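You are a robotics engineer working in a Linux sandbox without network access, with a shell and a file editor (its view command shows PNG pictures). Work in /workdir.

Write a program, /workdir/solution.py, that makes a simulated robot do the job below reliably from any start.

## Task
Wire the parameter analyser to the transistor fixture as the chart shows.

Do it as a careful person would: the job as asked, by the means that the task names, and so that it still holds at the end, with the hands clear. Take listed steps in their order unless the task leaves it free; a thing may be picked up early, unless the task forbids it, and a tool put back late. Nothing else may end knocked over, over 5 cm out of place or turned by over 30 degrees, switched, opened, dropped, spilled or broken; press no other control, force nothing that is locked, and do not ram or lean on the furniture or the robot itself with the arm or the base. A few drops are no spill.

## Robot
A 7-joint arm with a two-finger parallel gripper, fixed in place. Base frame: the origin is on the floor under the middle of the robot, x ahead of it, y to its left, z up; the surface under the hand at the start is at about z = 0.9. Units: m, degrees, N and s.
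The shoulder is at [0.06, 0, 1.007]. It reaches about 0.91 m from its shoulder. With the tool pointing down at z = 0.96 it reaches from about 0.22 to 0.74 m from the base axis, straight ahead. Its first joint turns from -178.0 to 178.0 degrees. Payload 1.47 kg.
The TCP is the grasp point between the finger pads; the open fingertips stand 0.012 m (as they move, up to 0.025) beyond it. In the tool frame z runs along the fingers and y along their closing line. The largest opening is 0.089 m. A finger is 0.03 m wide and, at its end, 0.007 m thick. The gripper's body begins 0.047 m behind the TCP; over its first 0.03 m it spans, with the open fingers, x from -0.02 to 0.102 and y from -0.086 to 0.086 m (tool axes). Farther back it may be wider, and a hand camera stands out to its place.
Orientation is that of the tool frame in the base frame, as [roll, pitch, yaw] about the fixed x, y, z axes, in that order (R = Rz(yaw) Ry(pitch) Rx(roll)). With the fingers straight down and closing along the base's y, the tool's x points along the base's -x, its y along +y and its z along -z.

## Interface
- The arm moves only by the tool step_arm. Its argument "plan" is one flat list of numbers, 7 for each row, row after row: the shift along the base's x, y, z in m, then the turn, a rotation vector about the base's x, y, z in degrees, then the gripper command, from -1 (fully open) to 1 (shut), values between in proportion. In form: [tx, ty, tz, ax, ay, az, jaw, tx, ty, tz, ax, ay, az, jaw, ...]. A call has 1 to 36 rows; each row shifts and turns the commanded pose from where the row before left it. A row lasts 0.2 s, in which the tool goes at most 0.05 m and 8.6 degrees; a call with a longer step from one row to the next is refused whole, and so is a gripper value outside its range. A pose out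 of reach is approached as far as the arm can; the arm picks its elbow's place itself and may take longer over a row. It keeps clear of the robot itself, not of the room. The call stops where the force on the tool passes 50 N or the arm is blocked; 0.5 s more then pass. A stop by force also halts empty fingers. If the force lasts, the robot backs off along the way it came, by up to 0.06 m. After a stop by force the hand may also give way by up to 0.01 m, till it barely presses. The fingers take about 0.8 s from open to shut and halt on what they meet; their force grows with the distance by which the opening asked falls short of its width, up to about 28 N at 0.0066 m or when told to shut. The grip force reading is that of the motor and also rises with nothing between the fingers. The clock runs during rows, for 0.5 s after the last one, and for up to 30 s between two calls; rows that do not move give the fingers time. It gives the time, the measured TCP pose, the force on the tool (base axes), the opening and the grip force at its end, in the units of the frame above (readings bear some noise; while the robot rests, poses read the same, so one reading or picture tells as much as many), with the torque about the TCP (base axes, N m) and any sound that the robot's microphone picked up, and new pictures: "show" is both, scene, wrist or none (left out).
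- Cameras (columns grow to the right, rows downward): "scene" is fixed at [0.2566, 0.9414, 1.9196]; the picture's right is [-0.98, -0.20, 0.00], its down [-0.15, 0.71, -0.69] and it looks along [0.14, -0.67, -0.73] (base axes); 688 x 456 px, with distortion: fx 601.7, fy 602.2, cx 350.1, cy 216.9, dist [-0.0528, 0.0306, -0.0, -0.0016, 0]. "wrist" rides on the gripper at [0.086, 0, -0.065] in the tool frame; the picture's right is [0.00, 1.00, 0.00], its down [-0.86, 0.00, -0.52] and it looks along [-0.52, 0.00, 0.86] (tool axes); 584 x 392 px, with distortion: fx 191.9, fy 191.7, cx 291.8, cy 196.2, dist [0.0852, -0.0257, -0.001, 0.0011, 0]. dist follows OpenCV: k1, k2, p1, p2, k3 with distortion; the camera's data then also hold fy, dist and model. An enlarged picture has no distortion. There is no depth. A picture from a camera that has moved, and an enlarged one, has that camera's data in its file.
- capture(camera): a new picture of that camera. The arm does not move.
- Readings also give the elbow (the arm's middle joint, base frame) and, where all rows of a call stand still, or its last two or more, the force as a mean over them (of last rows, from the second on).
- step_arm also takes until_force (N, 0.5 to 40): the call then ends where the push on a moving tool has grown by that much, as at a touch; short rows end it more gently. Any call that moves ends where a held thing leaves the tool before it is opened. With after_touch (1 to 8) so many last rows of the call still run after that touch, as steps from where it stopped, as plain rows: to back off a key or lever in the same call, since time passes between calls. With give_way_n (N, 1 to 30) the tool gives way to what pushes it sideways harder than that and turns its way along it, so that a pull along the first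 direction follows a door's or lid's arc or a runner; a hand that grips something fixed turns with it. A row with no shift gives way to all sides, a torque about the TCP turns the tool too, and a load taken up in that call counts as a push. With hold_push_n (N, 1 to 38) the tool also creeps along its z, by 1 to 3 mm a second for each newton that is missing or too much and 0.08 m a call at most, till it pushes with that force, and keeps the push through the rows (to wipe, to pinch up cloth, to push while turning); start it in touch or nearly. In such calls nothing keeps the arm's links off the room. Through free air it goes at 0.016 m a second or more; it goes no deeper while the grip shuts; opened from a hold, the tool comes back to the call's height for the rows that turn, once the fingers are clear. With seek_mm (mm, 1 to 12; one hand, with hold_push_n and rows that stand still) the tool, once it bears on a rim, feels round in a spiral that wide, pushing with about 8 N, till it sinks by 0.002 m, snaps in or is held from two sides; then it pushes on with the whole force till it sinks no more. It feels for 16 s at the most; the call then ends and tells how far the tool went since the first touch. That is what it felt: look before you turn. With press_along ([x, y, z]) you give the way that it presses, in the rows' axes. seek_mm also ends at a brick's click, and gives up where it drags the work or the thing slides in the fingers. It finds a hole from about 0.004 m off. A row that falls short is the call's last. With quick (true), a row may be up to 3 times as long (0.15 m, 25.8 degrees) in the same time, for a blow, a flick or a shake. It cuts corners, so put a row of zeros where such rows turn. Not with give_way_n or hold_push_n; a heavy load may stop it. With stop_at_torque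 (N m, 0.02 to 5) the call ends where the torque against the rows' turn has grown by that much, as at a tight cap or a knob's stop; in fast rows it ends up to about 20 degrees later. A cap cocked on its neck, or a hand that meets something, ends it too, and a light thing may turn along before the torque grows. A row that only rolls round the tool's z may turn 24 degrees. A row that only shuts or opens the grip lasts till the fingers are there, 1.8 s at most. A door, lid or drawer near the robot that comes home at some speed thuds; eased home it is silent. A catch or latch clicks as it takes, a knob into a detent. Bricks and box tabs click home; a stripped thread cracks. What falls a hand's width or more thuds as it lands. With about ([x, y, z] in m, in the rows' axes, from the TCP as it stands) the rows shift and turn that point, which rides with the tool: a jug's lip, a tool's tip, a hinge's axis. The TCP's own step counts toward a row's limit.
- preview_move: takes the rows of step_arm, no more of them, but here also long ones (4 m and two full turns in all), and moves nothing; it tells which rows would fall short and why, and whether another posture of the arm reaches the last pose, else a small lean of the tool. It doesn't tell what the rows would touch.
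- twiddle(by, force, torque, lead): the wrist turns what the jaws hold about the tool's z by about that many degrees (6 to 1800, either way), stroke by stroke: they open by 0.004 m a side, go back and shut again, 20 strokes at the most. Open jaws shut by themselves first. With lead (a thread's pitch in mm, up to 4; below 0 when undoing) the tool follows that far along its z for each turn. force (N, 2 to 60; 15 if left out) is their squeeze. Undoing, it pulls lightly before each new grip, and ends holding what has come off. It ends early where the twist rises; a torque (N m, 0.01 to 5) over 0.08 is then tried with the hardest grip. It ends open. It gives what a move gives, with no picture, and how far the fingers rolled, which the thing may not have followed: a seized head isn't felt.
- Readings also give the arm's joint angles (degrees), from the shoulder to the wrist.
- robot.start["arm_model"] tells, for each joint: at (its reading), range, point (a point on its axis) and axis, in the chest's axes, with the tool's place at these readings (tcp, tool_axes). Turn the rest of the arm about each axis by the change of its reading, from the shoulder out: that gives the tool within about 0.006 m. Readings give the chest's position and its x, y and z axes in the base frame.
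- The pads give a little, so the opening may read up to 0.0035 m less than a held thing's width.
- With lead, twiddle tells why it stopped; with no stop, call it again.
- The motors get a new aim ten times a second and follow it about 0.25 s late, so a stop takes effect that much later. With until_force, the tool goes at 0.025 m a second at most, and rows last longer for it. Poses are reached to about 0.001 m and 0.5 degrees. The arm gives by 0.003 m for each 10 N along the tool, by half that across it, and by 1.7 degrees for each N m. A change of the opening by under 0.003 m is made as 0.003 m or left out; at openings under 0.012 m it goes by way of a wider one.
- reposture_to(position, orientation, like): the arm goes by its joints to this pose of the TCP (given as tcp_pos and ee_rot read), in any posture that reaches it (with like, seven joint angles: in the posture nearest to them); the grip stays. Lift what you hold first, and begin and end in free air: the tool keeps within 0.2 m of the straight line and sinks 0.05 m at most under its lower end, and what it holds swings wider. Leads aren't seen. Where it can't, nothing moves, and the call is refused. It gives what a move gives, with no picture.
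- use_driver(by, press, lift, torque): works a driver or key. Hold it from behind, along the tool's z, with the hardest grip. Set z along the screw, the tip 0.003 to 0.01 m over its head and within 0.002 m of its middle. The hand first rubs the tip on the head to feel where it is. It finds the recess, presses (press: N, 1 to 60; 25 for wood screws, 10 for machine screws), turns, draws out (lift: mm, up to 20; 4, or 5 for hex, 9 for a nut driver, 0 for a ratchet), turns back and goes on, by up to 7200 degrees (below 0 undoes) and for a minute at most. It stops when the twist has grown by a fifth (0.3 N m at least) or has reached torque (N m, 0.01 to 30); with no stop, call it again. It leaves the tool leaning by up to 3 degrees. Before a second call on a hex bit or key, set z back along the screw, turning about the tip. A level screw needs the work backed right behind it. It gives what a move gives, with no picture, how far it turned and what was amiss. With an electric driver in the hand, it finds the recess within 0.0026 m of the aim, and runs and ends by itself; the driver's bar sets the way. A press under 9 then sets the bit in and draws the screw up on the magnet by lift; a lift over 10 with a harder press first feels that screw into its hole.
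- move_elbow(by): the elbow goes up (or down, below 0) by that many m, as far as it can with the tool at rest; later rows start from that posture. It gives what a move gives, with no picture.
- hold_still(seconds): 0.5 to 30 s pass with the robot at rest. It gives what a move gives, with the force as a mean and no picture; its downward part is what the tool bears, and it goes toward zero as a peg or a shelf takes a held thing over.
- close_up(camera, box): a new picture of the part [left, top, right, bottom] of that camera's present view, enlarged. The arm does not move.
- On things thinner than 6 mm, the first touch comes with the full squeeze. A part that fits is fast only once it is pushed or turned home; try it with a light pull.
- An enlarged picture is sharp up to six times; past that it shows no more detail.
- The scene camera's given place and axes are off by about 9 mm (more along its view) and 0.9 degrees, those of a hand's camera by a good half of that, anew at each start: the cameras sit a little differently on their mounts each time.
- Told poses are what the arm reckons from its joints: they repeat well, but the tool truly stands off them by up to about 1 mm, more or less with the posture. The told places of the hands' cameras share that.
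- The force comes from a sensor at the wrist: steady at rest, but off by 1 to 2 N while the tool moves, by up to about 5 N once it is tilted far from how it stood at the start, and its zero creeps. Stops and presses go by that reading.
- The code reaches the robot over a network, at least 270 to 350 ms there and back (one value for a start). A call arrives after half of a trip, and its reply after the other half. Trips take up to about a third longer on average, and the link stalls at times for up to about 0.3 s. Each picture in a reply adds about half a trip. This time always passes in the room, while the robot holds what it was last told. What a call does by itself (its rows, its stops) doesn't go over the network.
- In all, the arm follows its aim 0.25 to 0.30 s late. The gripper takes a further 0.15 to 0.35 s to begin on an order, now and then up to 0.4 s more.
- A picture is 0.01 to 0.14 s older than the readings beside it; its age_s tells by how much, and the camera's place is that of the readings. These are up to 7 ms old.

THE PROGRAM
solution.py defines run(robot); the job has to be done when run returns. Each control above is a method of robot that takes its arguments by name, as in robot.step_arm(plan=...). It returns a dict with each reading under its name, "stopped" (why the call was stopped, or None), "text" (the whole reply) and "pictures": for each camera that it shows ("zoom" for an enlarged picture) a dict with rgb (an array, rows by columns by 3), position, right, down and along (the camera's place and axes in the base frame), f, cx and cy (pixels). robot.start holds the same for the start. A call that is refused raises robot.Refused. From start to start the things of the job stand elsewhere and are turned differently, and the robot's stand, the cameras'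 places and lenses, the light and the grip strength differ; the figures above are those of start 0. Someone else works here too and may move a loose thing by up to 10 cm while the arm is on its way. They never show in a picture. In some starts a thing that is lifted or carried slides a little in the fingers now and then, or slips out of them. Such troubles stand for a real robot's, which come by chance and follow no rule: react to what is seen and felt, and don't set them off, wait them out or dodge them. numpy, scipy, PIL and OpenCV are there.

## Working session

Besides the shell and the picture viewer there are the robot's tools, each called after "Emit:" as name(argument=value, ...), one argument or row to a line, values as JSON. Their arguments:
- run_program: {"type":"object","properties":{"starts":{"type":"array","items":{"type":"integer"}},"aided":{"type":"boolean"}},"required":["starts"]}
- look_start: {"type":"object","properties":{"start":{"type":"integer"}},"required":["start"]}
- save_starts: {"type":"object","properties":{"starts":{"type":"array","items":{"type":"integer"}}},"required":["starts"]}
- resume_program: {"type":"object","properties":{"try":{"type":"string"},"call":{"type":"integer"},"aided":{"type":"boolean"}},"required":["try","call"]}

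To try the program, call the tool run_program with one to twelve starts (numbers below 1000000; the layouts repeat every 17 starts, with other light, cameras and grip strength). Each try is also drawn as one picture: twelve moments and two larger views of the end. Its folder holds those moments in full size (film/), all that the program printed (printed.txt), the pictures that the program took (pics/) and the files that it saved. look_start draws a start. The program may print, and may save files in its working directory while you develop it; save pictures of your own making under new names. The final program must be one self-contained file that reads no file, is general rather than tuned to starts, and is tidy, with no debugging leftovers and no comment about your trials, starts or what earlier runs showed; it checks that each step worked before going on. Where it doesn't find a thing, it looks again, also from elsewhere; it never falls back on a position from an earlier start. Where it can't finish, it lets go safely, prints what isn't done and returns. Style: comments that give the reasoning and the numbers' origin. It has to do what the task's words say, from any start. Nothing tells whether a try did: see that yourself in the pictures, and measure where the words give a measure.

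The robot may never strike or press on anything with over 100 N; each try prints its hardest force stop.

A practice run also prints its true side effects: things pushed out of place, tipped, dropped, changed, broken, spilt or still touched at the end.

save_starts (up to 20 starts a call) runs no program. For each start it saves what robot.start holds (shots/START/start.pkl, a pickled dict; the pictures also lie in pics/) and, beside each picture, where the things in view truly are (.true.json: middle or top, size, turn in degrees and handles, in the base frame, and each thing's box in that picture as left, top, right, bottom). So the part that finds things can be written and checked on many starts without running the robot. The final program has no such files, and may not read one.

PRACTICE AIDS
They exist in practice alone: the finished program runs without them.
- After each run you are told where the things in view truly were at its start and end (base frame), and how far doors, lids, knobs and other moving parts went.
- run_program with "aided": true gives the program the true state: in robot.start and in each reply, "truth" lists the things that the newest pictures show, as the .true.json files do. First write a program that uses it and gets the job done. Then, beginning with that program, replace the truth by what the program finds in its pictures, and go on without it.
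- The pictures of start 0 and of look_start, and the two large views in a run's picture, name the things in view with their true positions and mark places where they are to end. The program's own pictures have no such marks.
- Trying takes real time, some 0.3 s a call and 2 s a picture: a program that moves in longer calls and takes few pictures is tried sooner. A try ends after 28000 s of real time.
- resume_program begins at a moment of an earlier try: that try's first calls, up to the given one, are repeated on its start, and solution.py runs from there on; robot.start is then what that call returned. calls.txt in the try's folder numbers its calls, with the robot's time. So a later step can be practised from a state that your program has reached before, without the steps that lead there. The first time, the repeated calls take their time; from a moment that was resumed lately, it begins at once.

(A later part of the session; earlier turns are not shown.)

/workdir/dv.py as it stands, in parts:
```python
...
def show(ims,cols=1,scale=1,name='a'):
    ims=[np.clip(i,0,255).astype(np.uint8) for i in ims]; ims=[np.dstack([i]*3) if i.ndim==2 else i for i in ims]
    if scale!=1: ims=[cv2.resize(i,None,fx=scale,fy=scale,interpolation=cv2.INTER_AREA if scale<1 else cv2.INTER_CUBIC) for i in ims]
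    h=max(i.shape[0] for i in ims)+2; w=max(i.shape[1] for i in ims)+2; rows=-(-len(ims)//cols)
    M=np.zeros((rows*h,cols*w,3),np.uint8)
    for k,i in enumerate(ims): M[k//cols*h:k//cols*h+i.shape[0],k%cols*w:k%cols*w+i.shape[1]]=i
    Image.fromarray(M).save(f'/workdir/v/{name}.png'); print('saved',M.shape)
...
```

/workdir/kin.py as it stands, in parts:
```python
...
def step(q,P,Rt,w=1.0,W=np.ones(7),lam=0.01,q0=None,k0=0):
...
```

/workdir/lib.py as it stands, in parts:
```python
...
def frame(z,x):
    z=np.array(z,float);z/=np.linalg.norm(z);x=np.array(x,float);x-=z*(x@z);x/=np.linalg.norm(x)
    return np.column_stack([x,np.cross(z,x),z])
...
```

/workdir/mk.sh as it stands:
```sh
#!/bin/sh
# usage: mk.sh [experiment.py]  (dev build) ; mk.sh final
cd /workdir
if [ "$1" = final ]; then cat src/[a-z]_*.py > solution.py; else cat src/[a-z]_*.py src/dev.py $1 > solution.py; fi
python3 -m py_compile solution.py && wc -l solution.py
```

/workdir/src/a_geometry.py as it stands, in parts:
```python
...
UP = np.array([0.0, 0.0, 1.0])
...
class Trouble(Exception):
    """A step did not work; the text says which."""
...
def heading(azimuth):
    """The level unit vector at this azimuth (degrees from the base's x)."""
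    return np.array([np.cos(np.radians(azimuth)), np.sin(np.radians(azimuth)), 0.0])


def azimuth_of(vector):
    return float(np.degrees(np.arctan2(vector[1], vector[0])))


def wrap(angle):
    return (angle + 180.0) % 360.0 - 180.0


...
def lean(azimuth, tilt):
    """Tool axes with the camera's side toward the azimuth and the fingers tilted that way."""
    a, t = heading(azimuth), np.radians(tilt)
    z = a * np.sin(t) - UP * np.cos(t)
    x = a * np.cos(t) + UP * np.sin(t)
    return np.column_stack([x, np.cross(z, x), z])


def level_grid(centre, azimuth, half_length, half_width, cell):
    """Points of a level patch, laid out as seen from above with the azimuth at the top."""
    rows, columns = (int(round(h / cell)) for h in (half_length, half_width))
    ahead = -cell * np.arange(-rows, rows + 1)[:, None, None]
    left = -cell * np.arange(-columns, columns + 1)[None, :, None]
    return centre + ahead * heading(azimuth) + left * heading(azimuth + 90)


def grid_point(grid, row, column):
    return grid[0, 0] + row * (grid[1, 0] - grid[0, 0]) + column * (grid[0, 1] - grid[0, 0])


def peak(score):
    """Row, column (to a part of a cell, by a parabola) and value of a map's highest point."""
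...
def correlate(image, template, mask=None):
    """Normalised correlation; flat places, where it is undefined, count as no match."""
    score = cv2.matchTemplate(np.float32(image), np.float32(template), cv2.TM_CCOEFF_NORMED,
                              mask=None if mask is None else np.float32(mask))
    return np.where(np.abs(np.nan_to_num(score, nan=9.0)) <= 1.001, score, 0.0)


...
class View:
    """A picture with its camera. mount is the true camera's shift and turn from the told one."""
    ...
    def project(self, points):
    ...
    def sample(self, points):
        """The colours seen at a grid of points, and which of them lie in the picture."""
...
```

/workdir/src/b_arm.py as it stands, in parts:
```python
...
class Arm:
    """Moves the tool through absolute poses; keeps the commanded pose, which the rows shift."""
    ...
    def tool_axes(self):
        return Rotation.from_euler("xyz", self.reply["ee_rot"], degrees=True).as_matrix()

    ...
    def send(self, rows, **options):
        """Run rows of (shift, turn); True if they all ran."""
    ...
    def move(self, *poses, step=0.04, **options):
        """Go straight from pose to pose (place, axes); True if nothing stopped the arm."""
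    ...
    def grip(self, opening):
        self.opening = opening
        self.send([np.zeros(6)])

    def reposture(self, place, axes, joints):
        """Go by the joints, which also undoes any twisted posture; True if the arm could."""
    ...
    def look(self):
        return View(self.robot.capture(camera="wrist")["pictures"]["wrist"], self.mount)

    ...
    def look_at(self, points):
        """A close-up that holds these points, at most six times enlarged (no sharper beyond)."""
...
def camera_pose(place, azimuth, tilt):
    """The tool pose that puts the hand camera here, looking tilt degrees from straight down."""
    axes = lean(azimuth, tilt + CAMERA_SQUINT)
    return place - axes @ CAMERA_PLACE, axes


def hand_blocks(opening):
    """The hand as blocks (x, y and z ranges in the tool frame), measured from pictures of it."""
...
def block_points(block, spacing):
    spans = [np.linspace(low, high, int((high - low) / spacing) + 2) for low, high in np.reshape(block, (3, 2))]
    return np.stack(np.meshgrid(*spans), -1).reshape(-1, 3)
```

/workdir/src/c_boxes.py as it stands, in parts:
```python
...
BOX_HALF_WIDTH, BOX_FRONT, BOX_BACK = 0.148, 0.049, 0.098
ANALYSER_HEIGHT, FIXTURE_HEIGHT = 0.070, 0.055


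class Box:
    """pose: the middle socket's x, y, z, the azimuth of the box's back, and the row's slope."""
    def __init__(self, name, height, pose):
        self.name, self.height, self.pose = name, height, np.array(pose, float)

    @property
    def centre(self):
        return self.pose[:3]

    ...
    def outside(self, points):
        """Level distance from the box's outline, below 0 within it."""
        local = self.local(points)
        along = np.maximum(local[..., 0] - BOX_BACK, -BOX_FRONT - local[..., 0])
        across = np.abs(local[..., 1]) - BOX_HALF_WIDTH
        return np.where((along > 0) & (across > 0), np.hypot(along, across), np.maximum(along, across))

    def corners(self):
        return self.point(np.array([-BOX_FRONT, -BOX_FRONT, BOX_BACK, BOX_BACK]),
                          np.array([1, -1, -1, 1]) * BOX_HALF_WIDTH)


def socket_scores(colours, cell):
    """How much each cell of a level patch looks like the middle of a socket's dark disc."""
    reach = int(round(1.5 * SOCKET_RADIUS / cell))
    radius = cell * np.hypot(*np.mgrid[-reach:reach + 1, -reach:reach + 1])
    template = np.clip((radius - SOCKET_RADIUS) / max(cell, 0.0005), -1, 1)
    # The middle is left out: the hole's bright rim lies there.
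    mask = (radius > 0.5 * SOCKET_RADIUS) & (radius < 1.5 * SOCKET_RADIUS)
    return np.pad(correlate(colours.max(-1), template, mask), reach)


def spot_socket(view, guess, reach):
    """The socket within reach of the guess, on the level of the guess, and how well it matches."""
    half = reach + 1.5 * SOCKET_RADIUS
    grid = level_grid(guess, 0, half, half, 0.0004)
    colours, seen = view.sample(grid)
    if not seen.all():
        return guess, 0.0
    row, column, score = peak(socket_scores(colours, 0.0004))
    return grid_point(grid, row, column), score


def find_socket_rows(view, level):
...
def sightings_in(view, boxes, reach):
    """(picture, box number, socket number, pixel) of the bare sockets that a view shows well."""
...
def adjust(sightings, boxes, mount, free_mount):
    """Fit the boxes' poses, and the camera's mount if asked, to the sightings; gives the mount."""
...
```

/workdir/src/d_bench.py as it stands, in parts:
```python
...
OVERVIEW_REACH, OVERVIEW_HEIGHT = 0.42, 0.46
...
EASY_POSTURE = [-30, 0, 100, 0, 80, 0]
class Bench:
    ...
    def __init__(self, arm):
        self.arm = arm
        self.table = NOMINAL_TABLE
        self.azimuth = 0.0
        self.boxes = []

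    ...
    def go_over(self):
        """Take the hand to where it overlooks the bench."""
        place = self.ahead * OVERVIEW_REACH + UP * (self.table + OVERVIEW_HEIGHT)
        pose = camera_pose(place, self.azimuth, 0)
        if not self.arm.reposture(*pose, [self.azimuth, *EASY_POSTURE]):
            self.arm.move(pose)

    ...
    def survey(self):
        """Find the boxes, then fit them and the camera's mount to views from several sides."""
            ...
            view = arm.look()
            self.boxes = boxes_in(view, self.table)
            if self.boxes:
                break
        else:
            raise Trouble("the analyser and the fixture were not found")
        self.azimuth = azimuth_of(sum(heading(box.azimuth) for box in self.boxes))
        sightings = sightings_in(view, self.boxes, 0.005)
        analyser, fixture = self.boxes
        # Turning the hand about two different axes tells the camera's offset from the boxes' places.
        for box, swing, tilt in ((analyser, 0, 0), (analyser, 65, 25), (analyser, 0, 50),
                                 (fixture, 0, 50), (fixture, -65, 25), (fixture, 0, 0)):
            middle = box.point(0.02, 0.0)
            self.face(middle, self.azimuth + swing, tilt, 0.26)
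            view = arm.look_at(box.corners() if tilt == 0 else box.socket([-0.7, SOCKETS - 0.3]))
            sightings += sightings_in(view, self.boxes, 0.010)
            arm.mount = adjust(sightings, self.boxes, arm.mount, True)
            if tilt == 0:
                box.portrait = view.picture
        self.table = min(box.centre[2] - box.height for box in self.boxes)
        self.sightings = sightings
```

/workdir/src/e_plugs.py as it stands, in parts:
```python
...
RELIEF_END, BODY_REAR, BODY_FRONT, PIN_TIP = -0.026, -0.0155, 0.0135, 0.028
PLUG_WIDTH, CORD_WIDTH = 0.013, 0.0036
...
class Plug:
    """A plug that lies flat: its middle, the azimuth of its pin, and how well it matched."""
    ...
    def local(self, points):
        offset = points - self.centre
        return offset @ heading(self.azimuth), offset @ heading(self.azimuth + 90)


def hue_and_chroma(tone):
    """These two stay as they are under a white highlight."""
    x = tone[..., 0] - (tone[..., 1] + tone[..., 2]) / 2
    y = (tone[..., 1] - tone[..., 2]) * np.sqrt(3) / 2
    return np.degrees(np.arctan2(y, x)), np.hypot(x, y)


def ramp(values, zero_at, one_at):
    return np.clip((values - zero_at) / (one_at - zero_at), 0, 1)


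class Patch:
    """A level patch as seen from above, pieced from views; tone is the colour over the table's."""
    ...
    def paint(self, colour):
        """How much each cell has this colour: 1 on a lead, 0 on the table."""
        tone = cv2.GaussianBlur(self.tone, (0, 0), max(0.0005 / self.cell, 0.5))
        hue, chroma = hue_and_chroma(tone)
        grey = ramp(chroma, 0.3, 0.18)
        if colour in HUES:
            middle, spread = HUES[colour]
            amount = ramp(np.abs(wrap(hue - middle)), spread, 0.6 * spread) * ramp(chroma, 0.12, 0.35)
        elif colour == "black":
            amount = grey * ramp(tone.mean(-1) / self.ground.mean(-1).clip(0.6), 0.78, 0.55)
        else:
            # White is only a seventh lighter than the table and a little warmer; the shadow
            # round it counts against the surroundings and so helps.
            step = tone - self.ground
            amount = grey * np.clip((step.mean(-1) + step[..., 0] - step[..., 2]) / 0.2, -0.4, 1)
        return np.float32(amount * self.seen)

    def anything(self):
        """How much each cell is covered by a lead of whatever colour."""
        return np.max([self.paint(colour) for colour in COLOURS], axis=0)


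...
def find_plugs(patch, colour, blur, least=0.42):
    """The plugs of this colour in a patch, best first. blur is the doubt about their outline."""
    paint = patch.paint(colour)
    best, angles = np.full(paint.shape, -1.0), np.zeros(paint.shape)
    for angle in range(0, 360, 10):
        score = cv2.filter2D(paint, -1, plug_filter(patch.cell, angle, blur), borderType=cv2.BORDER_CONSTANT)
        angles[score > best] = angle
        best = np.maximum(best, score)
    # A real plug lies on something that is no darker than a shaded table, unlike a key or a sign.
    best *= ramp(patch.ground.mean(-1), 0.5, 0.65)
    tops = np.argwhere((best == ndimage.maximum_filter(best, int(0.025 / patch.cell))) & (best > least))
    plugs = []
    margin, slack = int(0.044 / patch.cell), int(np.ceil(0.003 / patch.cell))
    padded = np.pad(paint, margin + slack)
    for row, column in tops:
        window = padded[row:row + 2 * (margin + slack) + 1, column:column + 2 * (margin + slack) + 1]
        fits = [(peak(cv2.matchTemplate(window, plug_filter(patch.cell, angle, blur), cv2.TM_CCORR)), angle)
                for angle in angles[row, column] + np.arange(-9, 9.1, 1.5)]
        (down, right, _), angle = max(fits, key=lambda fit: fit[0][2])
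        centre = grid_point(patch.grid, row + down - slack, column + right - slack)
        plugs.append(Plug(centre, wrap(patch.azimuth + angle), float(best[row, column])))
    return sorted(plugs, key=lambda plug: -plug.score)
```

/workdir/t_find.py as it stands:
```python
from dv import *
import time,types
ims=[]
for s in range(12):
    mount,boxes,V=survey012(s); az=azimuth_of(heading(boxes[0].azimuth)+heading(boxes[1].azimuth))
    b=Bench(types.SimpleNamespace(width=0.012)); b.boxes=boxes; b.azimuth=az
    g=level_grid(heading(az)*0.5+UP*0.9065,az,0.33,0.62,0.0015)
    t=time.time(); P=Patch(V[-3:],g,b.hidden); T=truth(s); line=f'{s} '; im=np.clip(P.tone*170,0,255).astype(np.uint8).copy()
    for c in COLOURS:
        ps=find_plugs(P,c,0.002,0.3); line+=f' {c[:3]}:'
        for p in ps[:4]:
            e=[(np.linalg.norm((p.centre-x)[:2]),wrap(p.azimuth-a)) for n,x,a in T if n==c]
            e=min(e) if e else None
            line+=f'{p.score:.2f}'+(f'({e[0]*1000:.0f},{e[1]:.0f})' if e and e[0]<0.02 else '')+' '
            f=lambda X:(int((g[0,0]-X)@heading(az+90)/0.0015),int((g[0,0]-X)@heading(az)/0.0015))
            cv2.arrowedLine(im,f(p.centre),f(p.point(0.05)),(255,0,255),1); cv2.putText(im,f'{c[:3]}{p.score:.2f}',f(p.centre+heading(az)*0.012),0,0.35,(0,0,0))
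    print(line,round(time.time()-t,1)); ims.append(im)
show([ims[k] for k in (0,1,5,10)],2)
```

View /workdir/v/a.png

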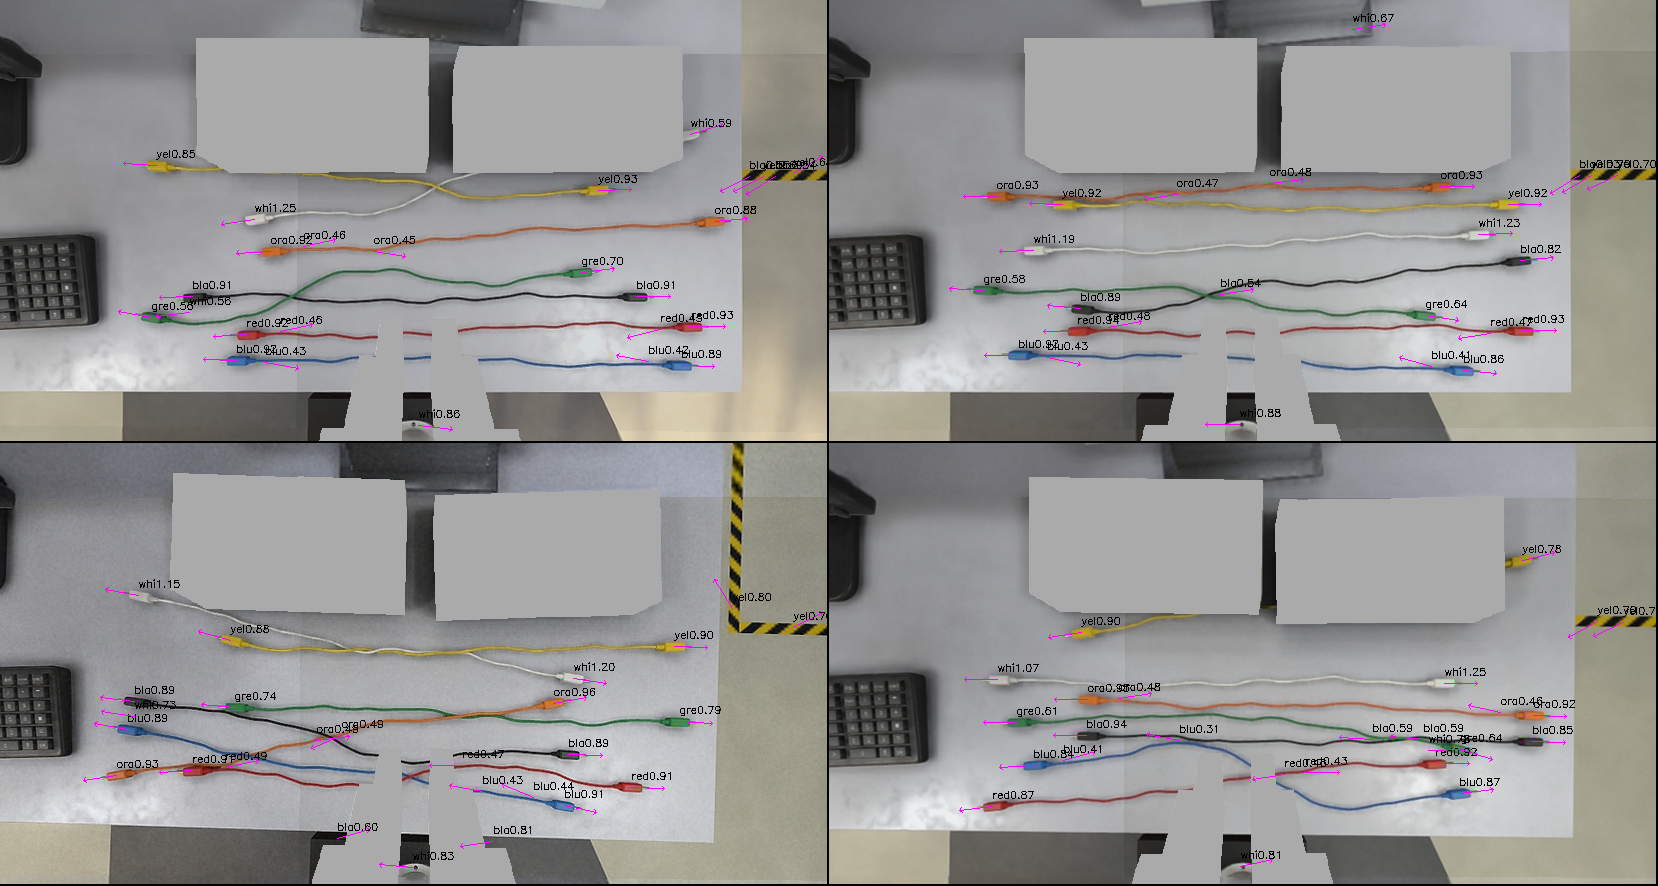

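```bash
cd /workdir; python3 - <<'EOF'
s=open('/workdir/src/e_plugs.py').read()
s=s.replace('''        grey = ramp(chroma, 0.3, 0.18)
''','''        saturation = chroma / tone.max(-1).clip(0.45)
        grey = ramp(saturation, 0.3, 0.18)
''')
s=s.replace("ramp(chroma, 0.12, 0.35)","ramp(saturation, 0.15, 0.38)")
s=s.replace("np.clip((step.mean(-1) + step[..., 0] - step[..., 2]) / 0.2, -0.4, 1)","np.clip((step.mean(-1) + step[..., 0] - step[..., 2] - 0.04) / 0.18, -0.1, 1)")
s=s.replace('''    # A real plug lies on something that is no darker than a shaded table, unlike a key or a sign.
    best *= ramp(patch.ground.mean(-1), 0.5, 0.65)
''','''    # A real plug lies on the grey table, unlike a key, or a marking on the floor.
    best *= ramp(patch.ground.mean(-1), 0.5, 0.65) * ramp(hue_and_chroma(patch.ground)[1], 0.16, 0.09)
''')
open('/workdir/src/e_plugs.py','w').write(s)
EOF
python3 t_find.py | sed 's/([-0-9,]*)/*/g'
python3 -c "
from dv import *
ims=[];rows=[]
for s in (0,1,3,5,6,8,9,10,11,14,15,16):
    S=pickle.load(open(f'shots/{s}/start.pkl','rb')); v=View(S['pictures']['scene']); im=v.rgb.copy()
    for z in np.arange(0.8,1.5,0.05): cv2.circle(im,tuple(np.int32(v.project(np.array([-0.09,0.15,z]))).tolist()),3,(255,0,0),-1)
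    ims.append(im)
show(ims,4,0.55)"
```

```text
0  red:0.93* 0.92* 0.46 0.44  ora:0.91* 0.87* 0.46 0.44  yel:0.86* 0.84* 0.72 0.71  gre:0.88* 0.84* 0.34 0.33  blu:0.95* 0.90* 0.45 0.41  bla:0.91 0.91 0.53 0.50  whi:0.92 0.62 0.38 0.38  5.0
1  red:0.94* 0.92* 0.48 0.46  ora:0.92* 0.70* 0.51 0.49  yel:0.91* 0.91* 0.71 0.64  gre:0.81* 0.78* 0.38 0.33  blu:0.94* 0.89* 0.41 0.40  bla:0.89 0.82 0.52 0.52  whi:0.89 0.87 0.60 0.48  5.0
2  red:0.90* 0.90* 0.45 0.34  ora:0.89* 0.89*  yel:0.85* 0.84* 0.83 0.73  gre:0.81* 0.75* 0.34 0.33  blu:0.89* 0.89* 0.38 0.35  bla:0.87 0.85 0.60 0.55  whi:0.92 0.76 0.64 0.43  4.4
3  red:0.92* 0.91* 0.46 0.43  ora:0.90* 0.88* 0.57* 0.54  yel:0.84* 0.64* 0.60 0.58*  gre:0.87* 0.86* 0.35 0.32  blu:0.91* 0.88* 0.45 0.38  bla:0.89 0.81 0.67 0.52  whi:0.92 0.91 0.63 0.38  4.2
4  red:0.91* 0.90* 0.37 0.34  ora:0.88* 0.88* 0.44 0.41  yel:0.84* 0.83* 0.73 0.72  gre:0.86* 0.86*  blu:0.87* 0.86* 0.30 0.30  bla:0.90 0.83 0.56 0.54  whi:1.00 0.94 0.67 0.63  4.2
5  red:0.91* 0.89* 0.52 0.47  ora:0.96* 0.92* 0.48 0.48  yel:0.90* 0.88* 0.77 0.74  gre:0.90* 0.87* 0.33 0.33  blu:0.92* 0.91* 0.46 0.44  bla:0.89 0.89 0.81 0.60  whi:0.86 0.85 0.62 0.58  4.3
6  red:0.93* 0.92* 0.44 0.35  ora:0.91* 0.74* 0.57*  yel:0.89* 0.86* 0.79 0.72  gre:0.86* 0.82* 0.31  blu:0.93* 0.86* 0.33 0.32  bla:0.88 0.87 0.58 0.51  whi:0.98 0.97 0.75 0.63  4.3
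7  red:0.93* 0.93* 0.47 0.46  ora:0.93* 0.84* 0.61* 0.48  yel:0.90* 0.89* 0.82 0.72  gre:0.90* 0.90* 0.30 0.30  blu:0.90* 0.84* 0.43 0.43  bla:0.91 0.87 0.68 0.59  whi:0.96 0.92 0.58 0.57  4.5
8  red:0.89* 0.85* 0.47 0.46  ora:0.92* 0.73* 0.53 0.48  yel:0.84* 0.81* 0.77 0.72  gre:0.90* 0.87* 0.37 0.37  blu:0.92* 0.92* 0.45 0.44  bla:0.90 0.89 0.70 0.55  whi:0.96 0.92 0.81 0.67  5.1
9  red:0.90* 0.89* 0.51 0.49  ora:0.90* 0.90*  yel:0.91* 0.89* 0.66 0.64  gre:0.79* 0.78* 0.33 0.33  blu:0.92* 0.90* 0.43 0.35  bla:0.88 0.85 0.57 0.55  whi:0.88 0.87 0.55 0.46  4.9
10  red:0.91* 0.89* 0.47 0.44  ora:0.95* 0.90* 0.47 0.44  yel:0.88* 0.74* 0.72* 0.60  gre:0.84* 0.80* 0.36 0.35  blu:0.87* 0.86* 0.41 0.40  bla:0.94 0.85 0.55 0.53  whi:0.90 0.75 0.55 0.45  4.8
11  red:0.93* 0.90* 0.46 0.44  ora:0.92* 0.61* 0.53 0.52  yel:0.79* 0.72 0.67 0.64  gre:0.89* 0.88* 0.36 0.35  blu:0.94* 0.91* 0.47 0.41  bla:0.92 0.91 0.58 0.55  whi:0.97 0.93 0.60 0.57  5.1
saved (886, 1658, 3)
saved (759, 1520, 3)
```

View /workdir/v/a.png

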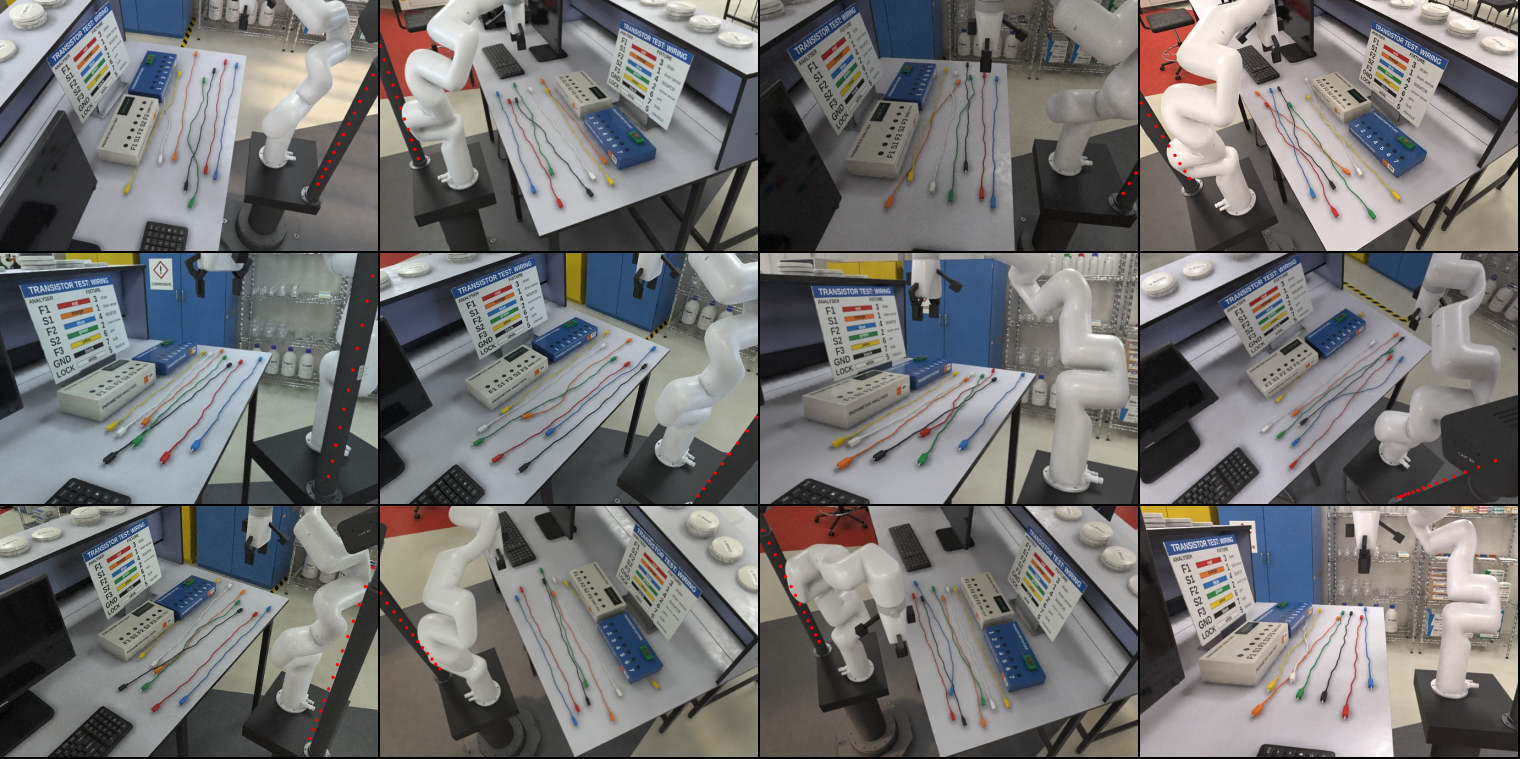

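```bash
cd /workdir; python3 - <<'EOF'
s=open('/workdir/src/e_plugs.py').read()
s=s.replace('''    # A real plug lies on the grey table, unlike a key, or a marking on the floor.
    best *= ramp(patch.ground.mean(-1), 0.5, 0.65) * ramp(hue_and_chroma(patch.ground)[1], 0.16, 0.09)
''','''    # A real plug lies on the light table, unlike a key of the keyboard.
    best *= ramp(patch.ground.mean(-1), 0.5, 0.65)
    # It also has a cord, unlike a stripe of floor tape. Gaps where other cords cross are bridged.
    pieces, _ = ndimage.label(ndimage.maximum_filter(paint > 0.3, 2 * int(0.003 / patch.cell) + 1), np.ones((3, 3)))
''')
s=s.replace('''        plugs.append(Plug(centre, wrap(patch.azimuth + angle), float(best[row, column])))
''','''        extent = np.linalg.norm(patch.grid[pieces == pieces[row, column]] - centre, axis=1).max()
        score = best[row, column] * (1.0 if extent > 0.05 else 0.8)
        plugs.append(Plug(centre, wrap(patch.azimuth + angle), float(score)))
''')
open('/workdir/src/e_plugs.py','w').write(s)

s=open('/workdir/src/d_bench.py').read()
s=s.replace('''        for box, swing, tilt in ((analyser, 0, 0), (analyser, 65, 25), (analyser, 0, 50),
                                 (fixture, 0, 50), (fixture, -65, 25), (fixture, 0, 0)):
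            middle = box.point(0.02, 0.0)
            self.face(middle, self.azimuth + swing, tilt, 0.26)
''','''        for box, swing, tilt in ((analyser, 0, 0), (analyser, 70, 20), (analyser, 150, -55),
                                 (fixture, 0, 0), (fixture, -70, 20), (fixture, -150, -55)):
            self.face(box.point(-0.02, 0.0), self.azimuth + swing, tilt, 0.26)
''')
s=s.replace('''            if tilt == 0:
                box.portrait = view.picture
        self.table = min(box.centre[2] - box.height for box in self.boxes)
        self.sightings = sightings
''','''            if tilt == 0:
                portraits.append(view.picture)
            elif tilt < 0:
                self.go_over()
        for box, picture in zip(self.boxes, portraits):
            box.portrait = View(picture, arm.mount).sample(box.top_grid(box.pose, 0.0, PORTRAIT_CELL))[0]
        # The sockets' discs stand half a millimetre proud of the tops.
        self.table = min(box.centre[2] - box.height for box in self.boxes) - 0.0005
        self.sightings = sightings

    def follow_boxes(self, view):
        """Boxes are loose. Measure anew any that this view shows out of place; True if there was one."""
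        moved = False
        for box in self.boxes:
            pose, score = box.match(view, 0.002, 0.006, [-1, 0, 1])
            if score > 0.4 and np.linalg.norm(pose[:2] - box.pose[:2]) < 0.0015 and abs(pose[3] - box.pose[3]) < 0.7:
                continue
            box.pose, _ = box.match(view, 0.003, 0.12, np.arange(-36, 37, 3))
            self.measure(box)
            moved = True
        return moved

    def measure(self, box):
        self.face(box.point(-0.02, 0.0), self.azimuth, 0, 0.28)
        view = self.arm.look_at(box.corners())
        pose, score = box.match(view, 0.001, 0.01, np.arange(-3, 3.1, 0.5))
        if score < 0.3:
            raise Trouble(f"the {box.name} was not found again")
        box.pose = pose
        adjust(sightings_in(view, self.boxes, 0.002), self.boxes, self.arm.mount, False)
''')
s=s.replace('''        analyser, fixture = self.boxes
''','''        analyser, fixture = self.boxes
        portraits = []
''')
s=s.replace('''        self.arm = arm
        self.table''','''        self.arm = arm
        self.chain = Chain(arm.robot.start)
        self.table''')
open('/workdir/src/d_bench.py','w').write(s)

s=open('/workdir/src/c_boxes.py').read()
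s=s.replace('''ANALYSER_HEIGHT, FIXTURE_HEIGHT = 0.070, 0.055
''','''ANALYSER_HEIGHT, FIXTURE_HEIGHT = 0.070, 0.055
PORTRAIT_CELL = 0.0005
''')
s=s.replace('''np.array(pose, float)

''','''np.array(pose, float)
        self.portrait = None
        self.plugged = {}

''',1)
s=s.replace('''                          np.array([1, -1, -1, 1]) * BOX_HALF_WIDTH)
''','''                          np.array([1, -1, -1, 1]) * BOX_HALF_WIDTH)

    def top_grid(self, pose, margin, cell):
        """The top without its rounded edge, in whole cells of all the sizes in use, plus a margin."""
        return level_grid(self.point(0.024, 0.0, pose), pose[3], 0.072 + margin, 0.144 + margin, cell)

    def match(self, view, cell, reach, turns):
        """The pose, within reach and these turns, at which a view best shows the portrait's lettering."""
        def lettering(colours):
            grey = colours.max(-1)
            return cv2.GaussianBlur(grey, (0, 0), 0.7) - cv2.GaussianBlur(grey, (0, 0), 0.008 / cell)

        size = self.top_grid(self.pose, 0.0, cell).shape[1::-1]
        template = lettering(cv2.resize(self.portrait, size, interpolation=cv2.INTER_AREA))
        fits = []
        for angle in turns:
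            grid = self.top_grid(self.pose + [0, 0, 0, angle, 0], reach, cell)
            row, column, score = peak(correlate(lettering(view.sample(grid)[0]), template))
            fits.append((*grid_point(grid, row + size[1] // 2, column + size[0] // 2), self.azimuth + angle, score))
        fits = np.array(fits)
        best, _, score = peak(fits[:, 4:])
        x, y, z, azimuth = (np.interp(best, np.arange(len(fits)), fits[:, k]) for k in range(4))
        return np.r_[[x, y, z] - 0.024 * heading(azimuth), azimuth, self.pose[4]], score
''')
open('/workdir/src/c_boxes.py','w').write(s)
EOF
cat >> src/b_arm.py <<'EOF'
# The camera mast on the robot's own stand, and how far the elbow's middle must keep from it.
MAST, MAST_CLEARANCE = np.array([-0.095, 0.16]), 0.125


class Chain:
    """The arm's joints, to foresee the postures that a path will bring."""

    def __init__(self, start):
        model = start["arm_model"]
        chest, chest_axes = np.array(start["chest position"]), np.array(start["chest axes"]).T
        self.zero, self.limits = np.array(model["at"]), np.array(model["range"])
        self.points = chest + np.array(model["point"]) @ chest_axes.T
        self.directions = np.array(model["axis"]) @ chest_axes.T
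        self.tcp = chest + chest_axes @ model["tcp"]
        self.axes = chest_axes @ np.array(model["tool_axes"]).T

    def forward(self, joints):
        turns = Rotation.from_rotvec(self.directions * (joints - self.zero)[:, None], degrees=True).as_matrix()
        rotation, shift, points, directions = np.eye(3), np.zeros(3), [], []
        for point, direction, own in zip(self.points, self.directions, turns):
            points.append(rotation @ point + shift)
            directions.append(rotation @ direction)
            rotation = rotation @ own
            shift = points[-1] - rotation @ point
        return rotation @ self.tcp + shift, rotation @ self.axes, np.array(points), np.array(directions)

    def reach(self, joints, place, axes):
        """The joints for a pose by the least motion, which is how the arm chooses too; or None."""
        for _ in range(25):
            tcp, tool, points, directions = self.forward(joints)
            error = np.r_[place - tcp, Rotation.from_matrix(axes @ tool.T).as_rotvec()]
            if np.abs(error).max() < 0.001:
                return joints
            jacobian = np.vstack([np.cross(directions, tcp - points).T, directions.T])
            change = jacobian.T @ np.linalg.solve(jacobian @ jacobian.T + 1e-4 * np.eye(6), error)
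            joints = joints + np.degrees(change) * min(1.0, 0.3 / np.abs(change).max())
        return None

    def strain(self, joints, poses, floor):
        """How awkward the way through these poses is: under 1 it is safe, and 0 is easy."""
        worst = 0.0
        for place, axes in poses:
            tcp, tool = self.forward(joints)[:2]
            rotation = Rotation.from_matrix(axes @ tool.T).as_rotvec()
            count = int(max(np.linalg.norm(place - tcp) / 0.06, np.linalg.norm(rotation) / 0.25)) + 1
            for part in np.arange(1, count + 1) / count:
                joints = self.reach(joints, tcp + part * (place - tcp),
                                    Rotation.from_rotvec(part * rotation).as_matrix() @ tool)
                if joints is None:
                    return np.inf
                elbow = self.forward(joints)[2][2:4]
                margin = np.minimum(joints - self.limits[:, 0], self.limits[:, 1] - joints).min()
                worst = max(worst, 1 - (margin - 6) / 24, 1 - (elbow[:, 2].min() - floor - 0.17) / 0.1,
                            1 - (np.linalg.norm(elbow[:, :2] - MAST, axis=1).min() - MAST_CLEARANCE) / 0.05)
        return worst

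    def best_posture(self, poses, floor):
        """The strain and the joints of the best elbow swing to begin these poses with."""
        place, axes = poses[0]
        bearing = azimuth_of(place)
        roll = wrap(bearing - azimuth_of(axes[:, 0]))
        best = (np.inf, None)
        for swing in (0, 25, -25, 50, -50, 80, -80):
            joints = self.reach(np.array([bearing + swing, -30, -swing, 100, 0, 80, roll]), place, axes)
            if joints is not None:
                strain = self.strain(joints, poses, floor) + abs(swing) / 500
                if strain < best[0]:
                    best = (strain, joints)
            if best[0] < 0.25:
                break
        return best


EOF
cat > src/f_work.py <<'EOF'
# ---------------------------------------------------------------- picking and plugging in

# The hand takes a lying plug leaning this far toward its pin. Turned by a right angle, it then
# leans 40 degrees the other way with the pin down, and the cord leaves freely beside the fingers.
PICK_TILT = 50
# The finger corner that is lowest in that lean, and the place along the plug where it goes.
FINGER_CORNER, CORNER_ALONG = np.array([-0.015, 0.0, 0.024]), -0.010
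PIN_LENGTH = PIN_TIP - BODY_FRONT


class Grasp:
    def __init__(self, plug, table, skew, height, opening):
        self.plug, self.skew, self.height, self.opening = plug, skew, height, opening
        self.axes = lean(plug.azimuth + skew, PICK_TILT)
        corner = plug.centre + CORNER_ALONG * heading(plug.azimuth + skew)
        self.place = np.r_[corner[:2], table + height] - self.axes @ FINGER_CORNER


class Worker(Bench):

    def overlook(self, side):
        """From above: check the boxes, and map the table with a sharper picture of one side."""
        self.go_over()
        view = self.arm.look()
        if self.follow_boxes(view):
            self.go_over()
            view = self.arm.look()
        level = UP * (self.table + PLUG_WIDTH / 2)
        half = [self.ahead * ahead + self.left * left * side + level for ahead in (0.24, 0.72) for left in (-0.1, 0.58)]
        views = [view, self.arm.look_at(half)]
        return Patch(views, level_grid(self.ahead * 0.5 + level, self.azimuth, 0.32, 0.62, 0.0015), self.hidden)

    def look_pose(self, plug):
        return camera_pose(np.r_[plug.centre[:2], self.table + 0.22], plug.azimuth, 0)

    def stage(self, poses):
        """Take, high over the bench, the posture from which these poses go best."""
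        place = self.ahead * OVERVIEW_REACH + UP * (self.table + OVERVIEW_HEIGHT)
        start = camera_pose(place, azimuth_of(poses[0][1][:, 0]), 0)
        strain, joints = self.chain.best_posture([start, *poses], self.table)
        log('strain', strain, joints)
        return strain < 1 and self.arm.reposture(*start, joints)

    def close_look(self, rough, colour):
        """The plug as seen from right above, and the patch round it."""
        self.arm.move(self.look_pose(rough))
        grid = level_grid(np.r_[rough.centre[:2], self.table + 0.009], rough.azimuth, 0.06, 0.085, 0.0005)
        patch = Patch([self.arm.look_at(grid[::len(grid) - 1, ::grid.shape[1] - 1])], grid, self.hidden)
        plugs = find_plugs(patch, colour, 0.0007)
        log('close', [(p.centre, round(p.azimuth, 1), round(p.score, 2)) for p in plugs[:2]])
        return (plugs[0] if plugs and plugs[0].score > 0.6 else None), patch

    def clearance(self, place, axes, opening):
        """How far the hand in this pose keeps from the boxes and the plugs that stand in them."""
        points = place + np.vstack([block_points(block, 0.01) for block in hand_blocks(opening)]) @ axes.T
        gaps = []
        for box in self.boxes:
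            over = box.local(points)[:, 2]
            gaps.append(np.maximum(box.outside(points), over).min())
            for index in box.plugged:
                aside = np.linalg.norm((points - box.socket(index))[:, :2], axis=1)
                gaps.append(np.maximum(aside - 0.009, over - 0.05).min())
        return min(gaps)

    def plan_grasp(self, plug, patch):
        along, aside = plug.local(patch.grid)
        beside = (np.abs(aside) > PLUG_WIDTH / 2 + 0.0012) & (np.abs(aside) < 0.021) & (np.abs(along - CORNER_ALONG + 0.0) < 0.005)
        clutter = (patch.anything()[beside] > 0.6).sum() * patch.cell ** 2 * 1e6
        height = 0.0045 if clutter > 8 else 0.001
        for skew in (0, 10, -10, 20, -20, 30, -30, 40, -40):
            grasp = Grasp(plug, self.table, skew, height, 0.022 + 0.0004 * abs(skew))
            gap = self.clearance(grasp.place, grasp.axes, grasp.opening)
            if gap > 0.005:
                log('grasp skew', skew, 'gap', round(gap, 4), 'clutter', clutter)
                return grasp
        raise Trouble("no room for the hand at the plug")

    def pick(self, grasp):
        """Take the plug; gives its pin's tip in the tool frame."""
        arm = self.arm
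        arm.opening = grasp.opening
        arm.move((grasp.place + UP * 0.07, grasp.axes), (grasp.place + UP * 0.025, grasp.axes))
        table = self.table
        if grasp.height < 0.003:
            arm.move((grasp.place - UP * 0.005, grasp.axes), step=0.003, until_force=3, show="wrist")
            view = View(arm.reply["pictures"]["wrist"], arm.mount)
            touch = (view.tcp + view.tool_axes @ FINGER_CORNER)[2]
            log('touch', round((touch - table) * 1000, 1), 'xy err', (view.tcp - grasp.place) * 1000)
            arm.place, arm.axes = view.tcp, view.tool_axes
            arm.shift(UP * 0.001)
        else:
            arm.move((grasp.place, grasp.axes), until_force=4)
        arm.opening = 0.0
        arm.send([np.zeros(6)], show="wrist")
        view = View(arm.reply["pictures"]["wrist"], arm.mount)
        if not 0.011 < arm.width < 0.0145:
            raise Trouble(f"the fingers closed to {arm.width}")
        tip = np.r_[(grasp.plug.centre + PIN_TIP * heading(grasp.plug.azimuth + grasp.skew))[:2], table + PLUG_WIDTH / 2]
        tip = (tip - view.tcp) @ view.tool_axes
        log('tip in hand', tip * 1000, 'width', arm.width)
        return tip * [1, 0, 1]

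    def upright(self, box, side):
        """The tool's axes with the pin down. Twenty degrees off square keep the last joint off its stop."""
        return lean(box.azimuth + 160 * side, PICK_TILT - 90)

    def route(self, box, index, side, tip):
        axes = self.upright(box, side)
        over = box.socket(index) - axes @ tip
        return [(over + UP * 0.085 - heading(box.azimuth) * 0.11, axes), (over + UP * 0.085, axes), (over + UP * 0.025, axes)]

    def insert(self, box, index, side, tip):
        arm = self.arm
        arm.move((arm.place + UP * 0.04, arm.axes), *self.route(box, index, side, tip), step=0.025)
        socket = box.socket(index)
        if arm.width < 0.011:
            raise Trouble("the plug slipped out")
        arm.shift(-UP * 0.013, until_force=4)
        view = arm.look_at(socket + UP * np.array([[-0.008], [0.05]]))
        seen, score = spot_socket(view, socket, 0.006)
        side_axis = view.tool_axes[:, 1]
        aim = socket + side_axis * ((seen - socket) @ side_axis) * (score > 0.6)
        now = view.tcp + view.tool_axes @ tip
        log('hover', 'score', round(score, 2), 'seen-socket', (seen - socket) * 1000, 'tip-aim', (now - aim) * 1000)
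        arm.shift(aim + UP * 0.005 - now)
        start = arm.place.copy()
        forward = np.cross(side_axis, UP)
        forward *= np.sign(forward @ heading(box.azimuth))
        for offset in (0, 0.003, -0.003, 0.006, -0.006):
            arm.move((start + forward * offset, arm.axes))
            zero = arm.force
            arm.heard = ""
            rec = []
            for k in range(22):
                arm.shift(-UP * 0.0025)
                depth = socket[2] - (arm.tcp + arm.tool_axes @ tip)[2]
                force = arm.force - zero
                rec.append(f"{depth * 1000:.1f}:{force[2]:.1f}({force @ forward:.1f},{force @ side_axis:.1f})")
                if "snap" in arm.heard or force[2] > (38 if depth > 0.003 else 11):
                    break
            log('poke', offset, arm.heard, *rec)
            if "snap" in arm.heard:
                break
            arm.look_at(socket + UP * np.array([[-0.008], [0.05]]))
            if depth > 0.005:
                break
            arm.move((start + forward * offset, arm.axes))
        seated = "snap" in arm.heard
        arm.look_at(socket + UP * np.array([[-0.008], [0.05]]))
        arm.place = arm.tcp + 0.3 * (arm.place - arm.tcp)
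        arm.grip(0.024)
        arm.move((arm.place - arm.axes[:, 2] * 0.06, arm.axes), (arm.place - arm.axes[:, 2] * 0.12 + UP * 0.08, arm.axes))
        if not seated:
            raise Trouble("the plug did not snap in")
        box.plugged[index] = True

    def connect(self, colour, box, index, side):
        patch = self.overlook(side)
        plugs = [plug for plug in find_plugs(patch, colour, 0.002) if plug.score > 0.55]
        log('rough', [(p.centre, round(p.azimuth, 1), round(p.score, 2)) for p in plugs[:4]])
        plugs.sort(key=lambda plug: (plug.score < 0.72, -side * (plug.centre @ self.left)))
        for rough in plugs:
            hand = 1 if wrap(rough.azimuth - self.azimuth) > 0 else -1
            grasp = Grasp(rough, self.table, 0, 0.001, 0.022)
            if not self.stage([self.look_pose(rough), (grasp.place, grasp.axes),
                               *self.route(box, index, hand, np.array([0.0133, 0, 0.05]))]):
                continue
            plug, patch = self.close_look(rough, colour)
            if plug:
                break
        else:
            raise Trouble("no plug found")
        self.insert(box, index, hand, self.pick(self.plan_grasp(plug, patch)))


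EOF
cat > src/dev.py <<'EOF'


# ---- dev only
_LOG = open('log.txt', 'w')
def log(*a):
    print(*a, file=_LOG, flush=True)
_CALLS = [0]
class _Proxy:
    def __init__(s, robot): s.r = robot; s.start = robot.start; s.Refused = robot.Refused
    def __getattr__(s, name):
        f = getattr(s.r, name)
        def call(**kw):
            _CALLS[0] += 1
            try: r = f(**kw)
            except s.r.Refused as e:
                log('   .', _CALLS[0], name, 'REFUSED', e); raise
            if 'tcp_pos' in r and name not in ('capture', 'close_up'):
                extra=[l for l in r['text'].split('\n') if l.split(':')[0] not in ('t','tcp_pos','ee_rot','wrist_force','moment','gripper_width','grip_force','joint angles','elbow','chest position','chest axes','mean force') and 'joints allow' not in l and not l.startswith('stopped') and 'picture' not in l]
                log('   .', _CALLS[0], name[:4], r['t'], r['tcp_pos'], 'F', r['wrist_force'], 'w', r['gripper_width'], 'q', [int(v) for v in r['joint angles']], (r['stopped'] or '')[:60], *extra)
            else: log('   .', _CALLS[0], name, kw.get('camera'))
            return r
        return call
np.set_printoptions(precision=4, suppress=True, linewidth=200)
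def scene_zoom(w, point, half=150):
    v = View(w.arm.robot.start['pictures']['scene']); u = v.project(point); H, W = v.rgb.shape[:2]; hv = half * H / W
    x = np.clip(u[0], half, W - half); y = np.clip(u[1], hv, H - hv)
    w.arm.robot.close_up(camera='scene', box=[int(x - half), int(y - hv), int(x + half), int(y + hv)])
EOF
cat > e_main.py <<'EOF'
def run(robot):
    w=Worker(Arm(_Proxy(robot))); w.survey()
    log('mount',w.arm.mount.tolist()); log('boxes',[x.pose.tolist() for x in w.boxes],'table',w.table,'az',w.azimuth)
    e=np.array([(View(p,w.arm.mount).project(w.boxes[n].socket(i))-px)/p['f']*1000 for p,n,i,px in w.sightings]); log('n',len(e),'err mrad',np.abs(e).mean(0),np.abs(e).max(0))
    res=[]
    for k,(c,f) in enumerate(zip(('red','orange','blue','green','yellow','black','white'),(3,1,4,2,6,7,5))):
        for box,index,side in ((w.boxes[0],k,1),(w.boxes[1],f-1,-1)):
            log('=====',c,box.name,index)
            try: w.connect(c,box,index,side); res.append('ok')
            except Trouble as t:
                log('TROUBLE',t); res.append(str(t)); w.arm.grip(0.03); w.arm.shift(UP*0.15)
    w.overlook(1)
    print(res)
EOF
./mk.sh e_main.py; python3 - <<'EOF'
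from dv import *
import time
S=pickle.load(open('shots/0/start.pkl','rb')); ch=Chain(S)
b=Box('a',.07,[0.625,0.13,0.97,0,0]); f=Box('a',.055,[0.625,-0.21,0.955,0,0])
def face(p,az,tilt,d): return camera_pose(p-d*lean(az,tilt)[:,2],az,tilt)
ov=camera_pose(np.array([0.42,0,1.36]),0,0); q=ch.reach(np.array([0,*EASY_POSTURE],float),*ov); print(q)
for box,s in ((b,1),(f,-1)):
    P=[face(box.point(-0.02,0.),az*s,t,0.26) for az,t in ((0,0),(70,20),(150,-55))]
    print([p[0] for p in P],[ch.strain(q,P[:k],0.9) for k in (1,2,3)])
EOF
```

```text
963 solution.py
[ -0.0164 -45.6141  -0.0273 117.1608  -0.0139  77.3318  -0.0226]
[array([0.5651, 0.13  , 1.1294]), array([0.5735, 0.0436, 1.1062]), array([0.5117, 0.1839, 1.0941])] [np.float64(0.38809524684300345), np.float64(0.38809524684300345), np.float64(0.38809524684300345)]
[array([ 0.5651, -0.21  ,  1.1144]), array([ 0.5735, -0.1236,  1.0912]), array([ 0.5117, -0.2639,  1.0791])] [np.float64(0.27087613673288513), np.float64(0.27087613673288513), np.float64(0.27087613673288513)]
```

Emit:
run_program(
  starts=[1,6],
)

```text
start 1: the program ran to its end; ended at 704 s after 454 calls; force stops 0; side effects: none; picture: runs/013_start1/film.png
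truly, at the start (base frame, m): red lead middle [0.335, -0.087, 0.902]; red plug middle [0.334, 0.245, 0.906], turned 0.0 degrees; red plug middle [0.335, -0.419, 0.906], turned -180.0 degrees; orange lead middle [0.545, 0.034, 0.902]; orange plug middle [0.537, 0.366, 0.906], turned 1.0 degrees; orange plug middle [0.55, -0.298, 0.906], turned -179.0 degrees; blue lead middle [0.289, 0.002, 0.902]; blue plug middle [0.299, 0.334, 0.906], turned -2.0 degrees; blue plug middle [0.275, -0.33, 0.906], turned 178.0 degrees; green lead middle [0.382, 0.055, 0.903]; green plug middle [0.396, 0.386, 0.906], turned -4.0 degrees; green plug middle [0.358, -0.274, 0.906], turned 174.0 degrees; yellow lead middle [0.523, -0.065, 0.902]; yellow plug middle [0.524, 0.267, 0.906], turned 0.0 degrees; yellow plug middle [0.524, -0.397, 0.906], turned -180.0 degrees; black lead middle [0.402, -0.087, 0.902]
truly, at the end (base frame, m): red lead middle [0.582, 0.045, 0.96]; red plug middle [0.625, 0.244, 0.983], turned 67.0 degrees; red plug middle [0.625, -0.172, 0.968], turned 112.0 degrees; orange lead middle [0.55, -0.004, 0.944]; orange plug middle [0.625, 0.206, 0.983], turned 67.0 degrees; orange plug middle [0.551, -0.291, 0.906], turned -173.0 degrees; blue lead middle [0.559, -0.022, 0.955]; blue plug middle [0.625, 0.168, 0.984], turned 69.0 degrees; blue plug middle [0.625, -0.21, 0.969], turned 111.0 degrees; green lead middle [0.56, -0.026, 0.965]; green plug middle [0.625, 0.13, 0.983], turned 68.0 degrees; green plug middle [0.625, -0.134, 0.968], turned 114.0 degrees; yellow lead middle [0.563, -0.088, 0.956]; yellow plug middle [0.625, 0.092, 0.983], turned 67.0 degrees; yellow plug middle [0.625, -0.286, 0.969], turned 112.0 degrees; black lead middle [0.565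, -0.135, 0.959]
['ok', 'ok', 'ok', 'no room for the hand at the plug', 'ok', 'ok', 'ok', 'ok', 'ok', 'ok', 'ok', 'ok', 'ok', 'ok']

start 6: the program ran to its end; ended at 680 s after 427 calls; force stops 0; side effects: none; picture: runs/013_start6/film.png
truly, at the start (base frame, m): red lead middle [0.23, 0.327, 0.902]; red plug middle [-0.004, 0.563, 0.906], turned 45.0 degrees; red plug middle [0.463, 0.092, 0.906], turned -135.0 degrees; orange lead middle [0.393, 0.333, 0.902]; orange plug middle [0.158, 0.568, 0.906], turned 52.0 degrees; orange plug middle [0.625, 0.096, 0.906], turned -134.0 degrees; blue lead middle [0.236, 0.242, 0.902]; blue plug middle [0.01, 0.485, 0.906], turned 43.0 degrees; blue plug middle [0.46, -0.003, 0.906], turned -137.0 degrees; green lead middle [0.313, 0.37, 0.903]; green plug middle [0.08, 0.606, 0.907], turned 47.0 degrees; green plug middle [0.539, 0.127, 0.906], turned -137.0 degrees; yellow lead middle [0.4, 0.417, 0.902]; yellow plug middle [0.168, 0.655, 0.906], turned 44.0 degrees; yellow plug middle [0.634, 0.181, 0.906], turned -136.0 degrees; black lead middle [0.244, 0.414, 0.902]
truly, at the end (base frame, m): red lead middle [0.362, 0.452, 0.943]; red plug middle [0.27, 0.685, 0.983], turned 114.0 degrees; red plug middle [0.431, 0.144, 0.906], turned 174.0 degrees; orange lead middle [0.366, 0.509, 0.956]; orange plug middle [0.296, 0.658, 0.986], turned 114.0 degrees; orange plug middle [0.507, 0.429, 0.969], turned 154.0 degrees; blue lead middle [0.413, 0.443, 0.957]; blue plug middle [0.323, 0.632, 0.983], turned 115.0 degrees; blue plug middle [0.586, 0.348, 0.969], turned 156.0 degrees; green lead middle [0.411, 0.443, 0.962]; green plug middle [0.35, 0.605, 0.984], turned 113.0 degrees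; green plug middle [0.533, 0.402, 0.968], turned 157.0 degrees; yellow lead middle [0.431, 0.405, 0.933]; yellow plug middle [0.377, 0.578, 0.983], turned 115.0 degrees; yellow plug middle [0.627, 0.193, 0.906], turned -135.0 degrees; black lead middle [0.486, 0.381, 0.96]
['ok', 'the fingers closed to 0.0', 'the plug did not snap in', 'ok', 'ok', 'ok', 'ok', 'ok', 'ok', 'the fingers closed to 0.0', 'ok', 'ok', 'ok', 'ok']
```

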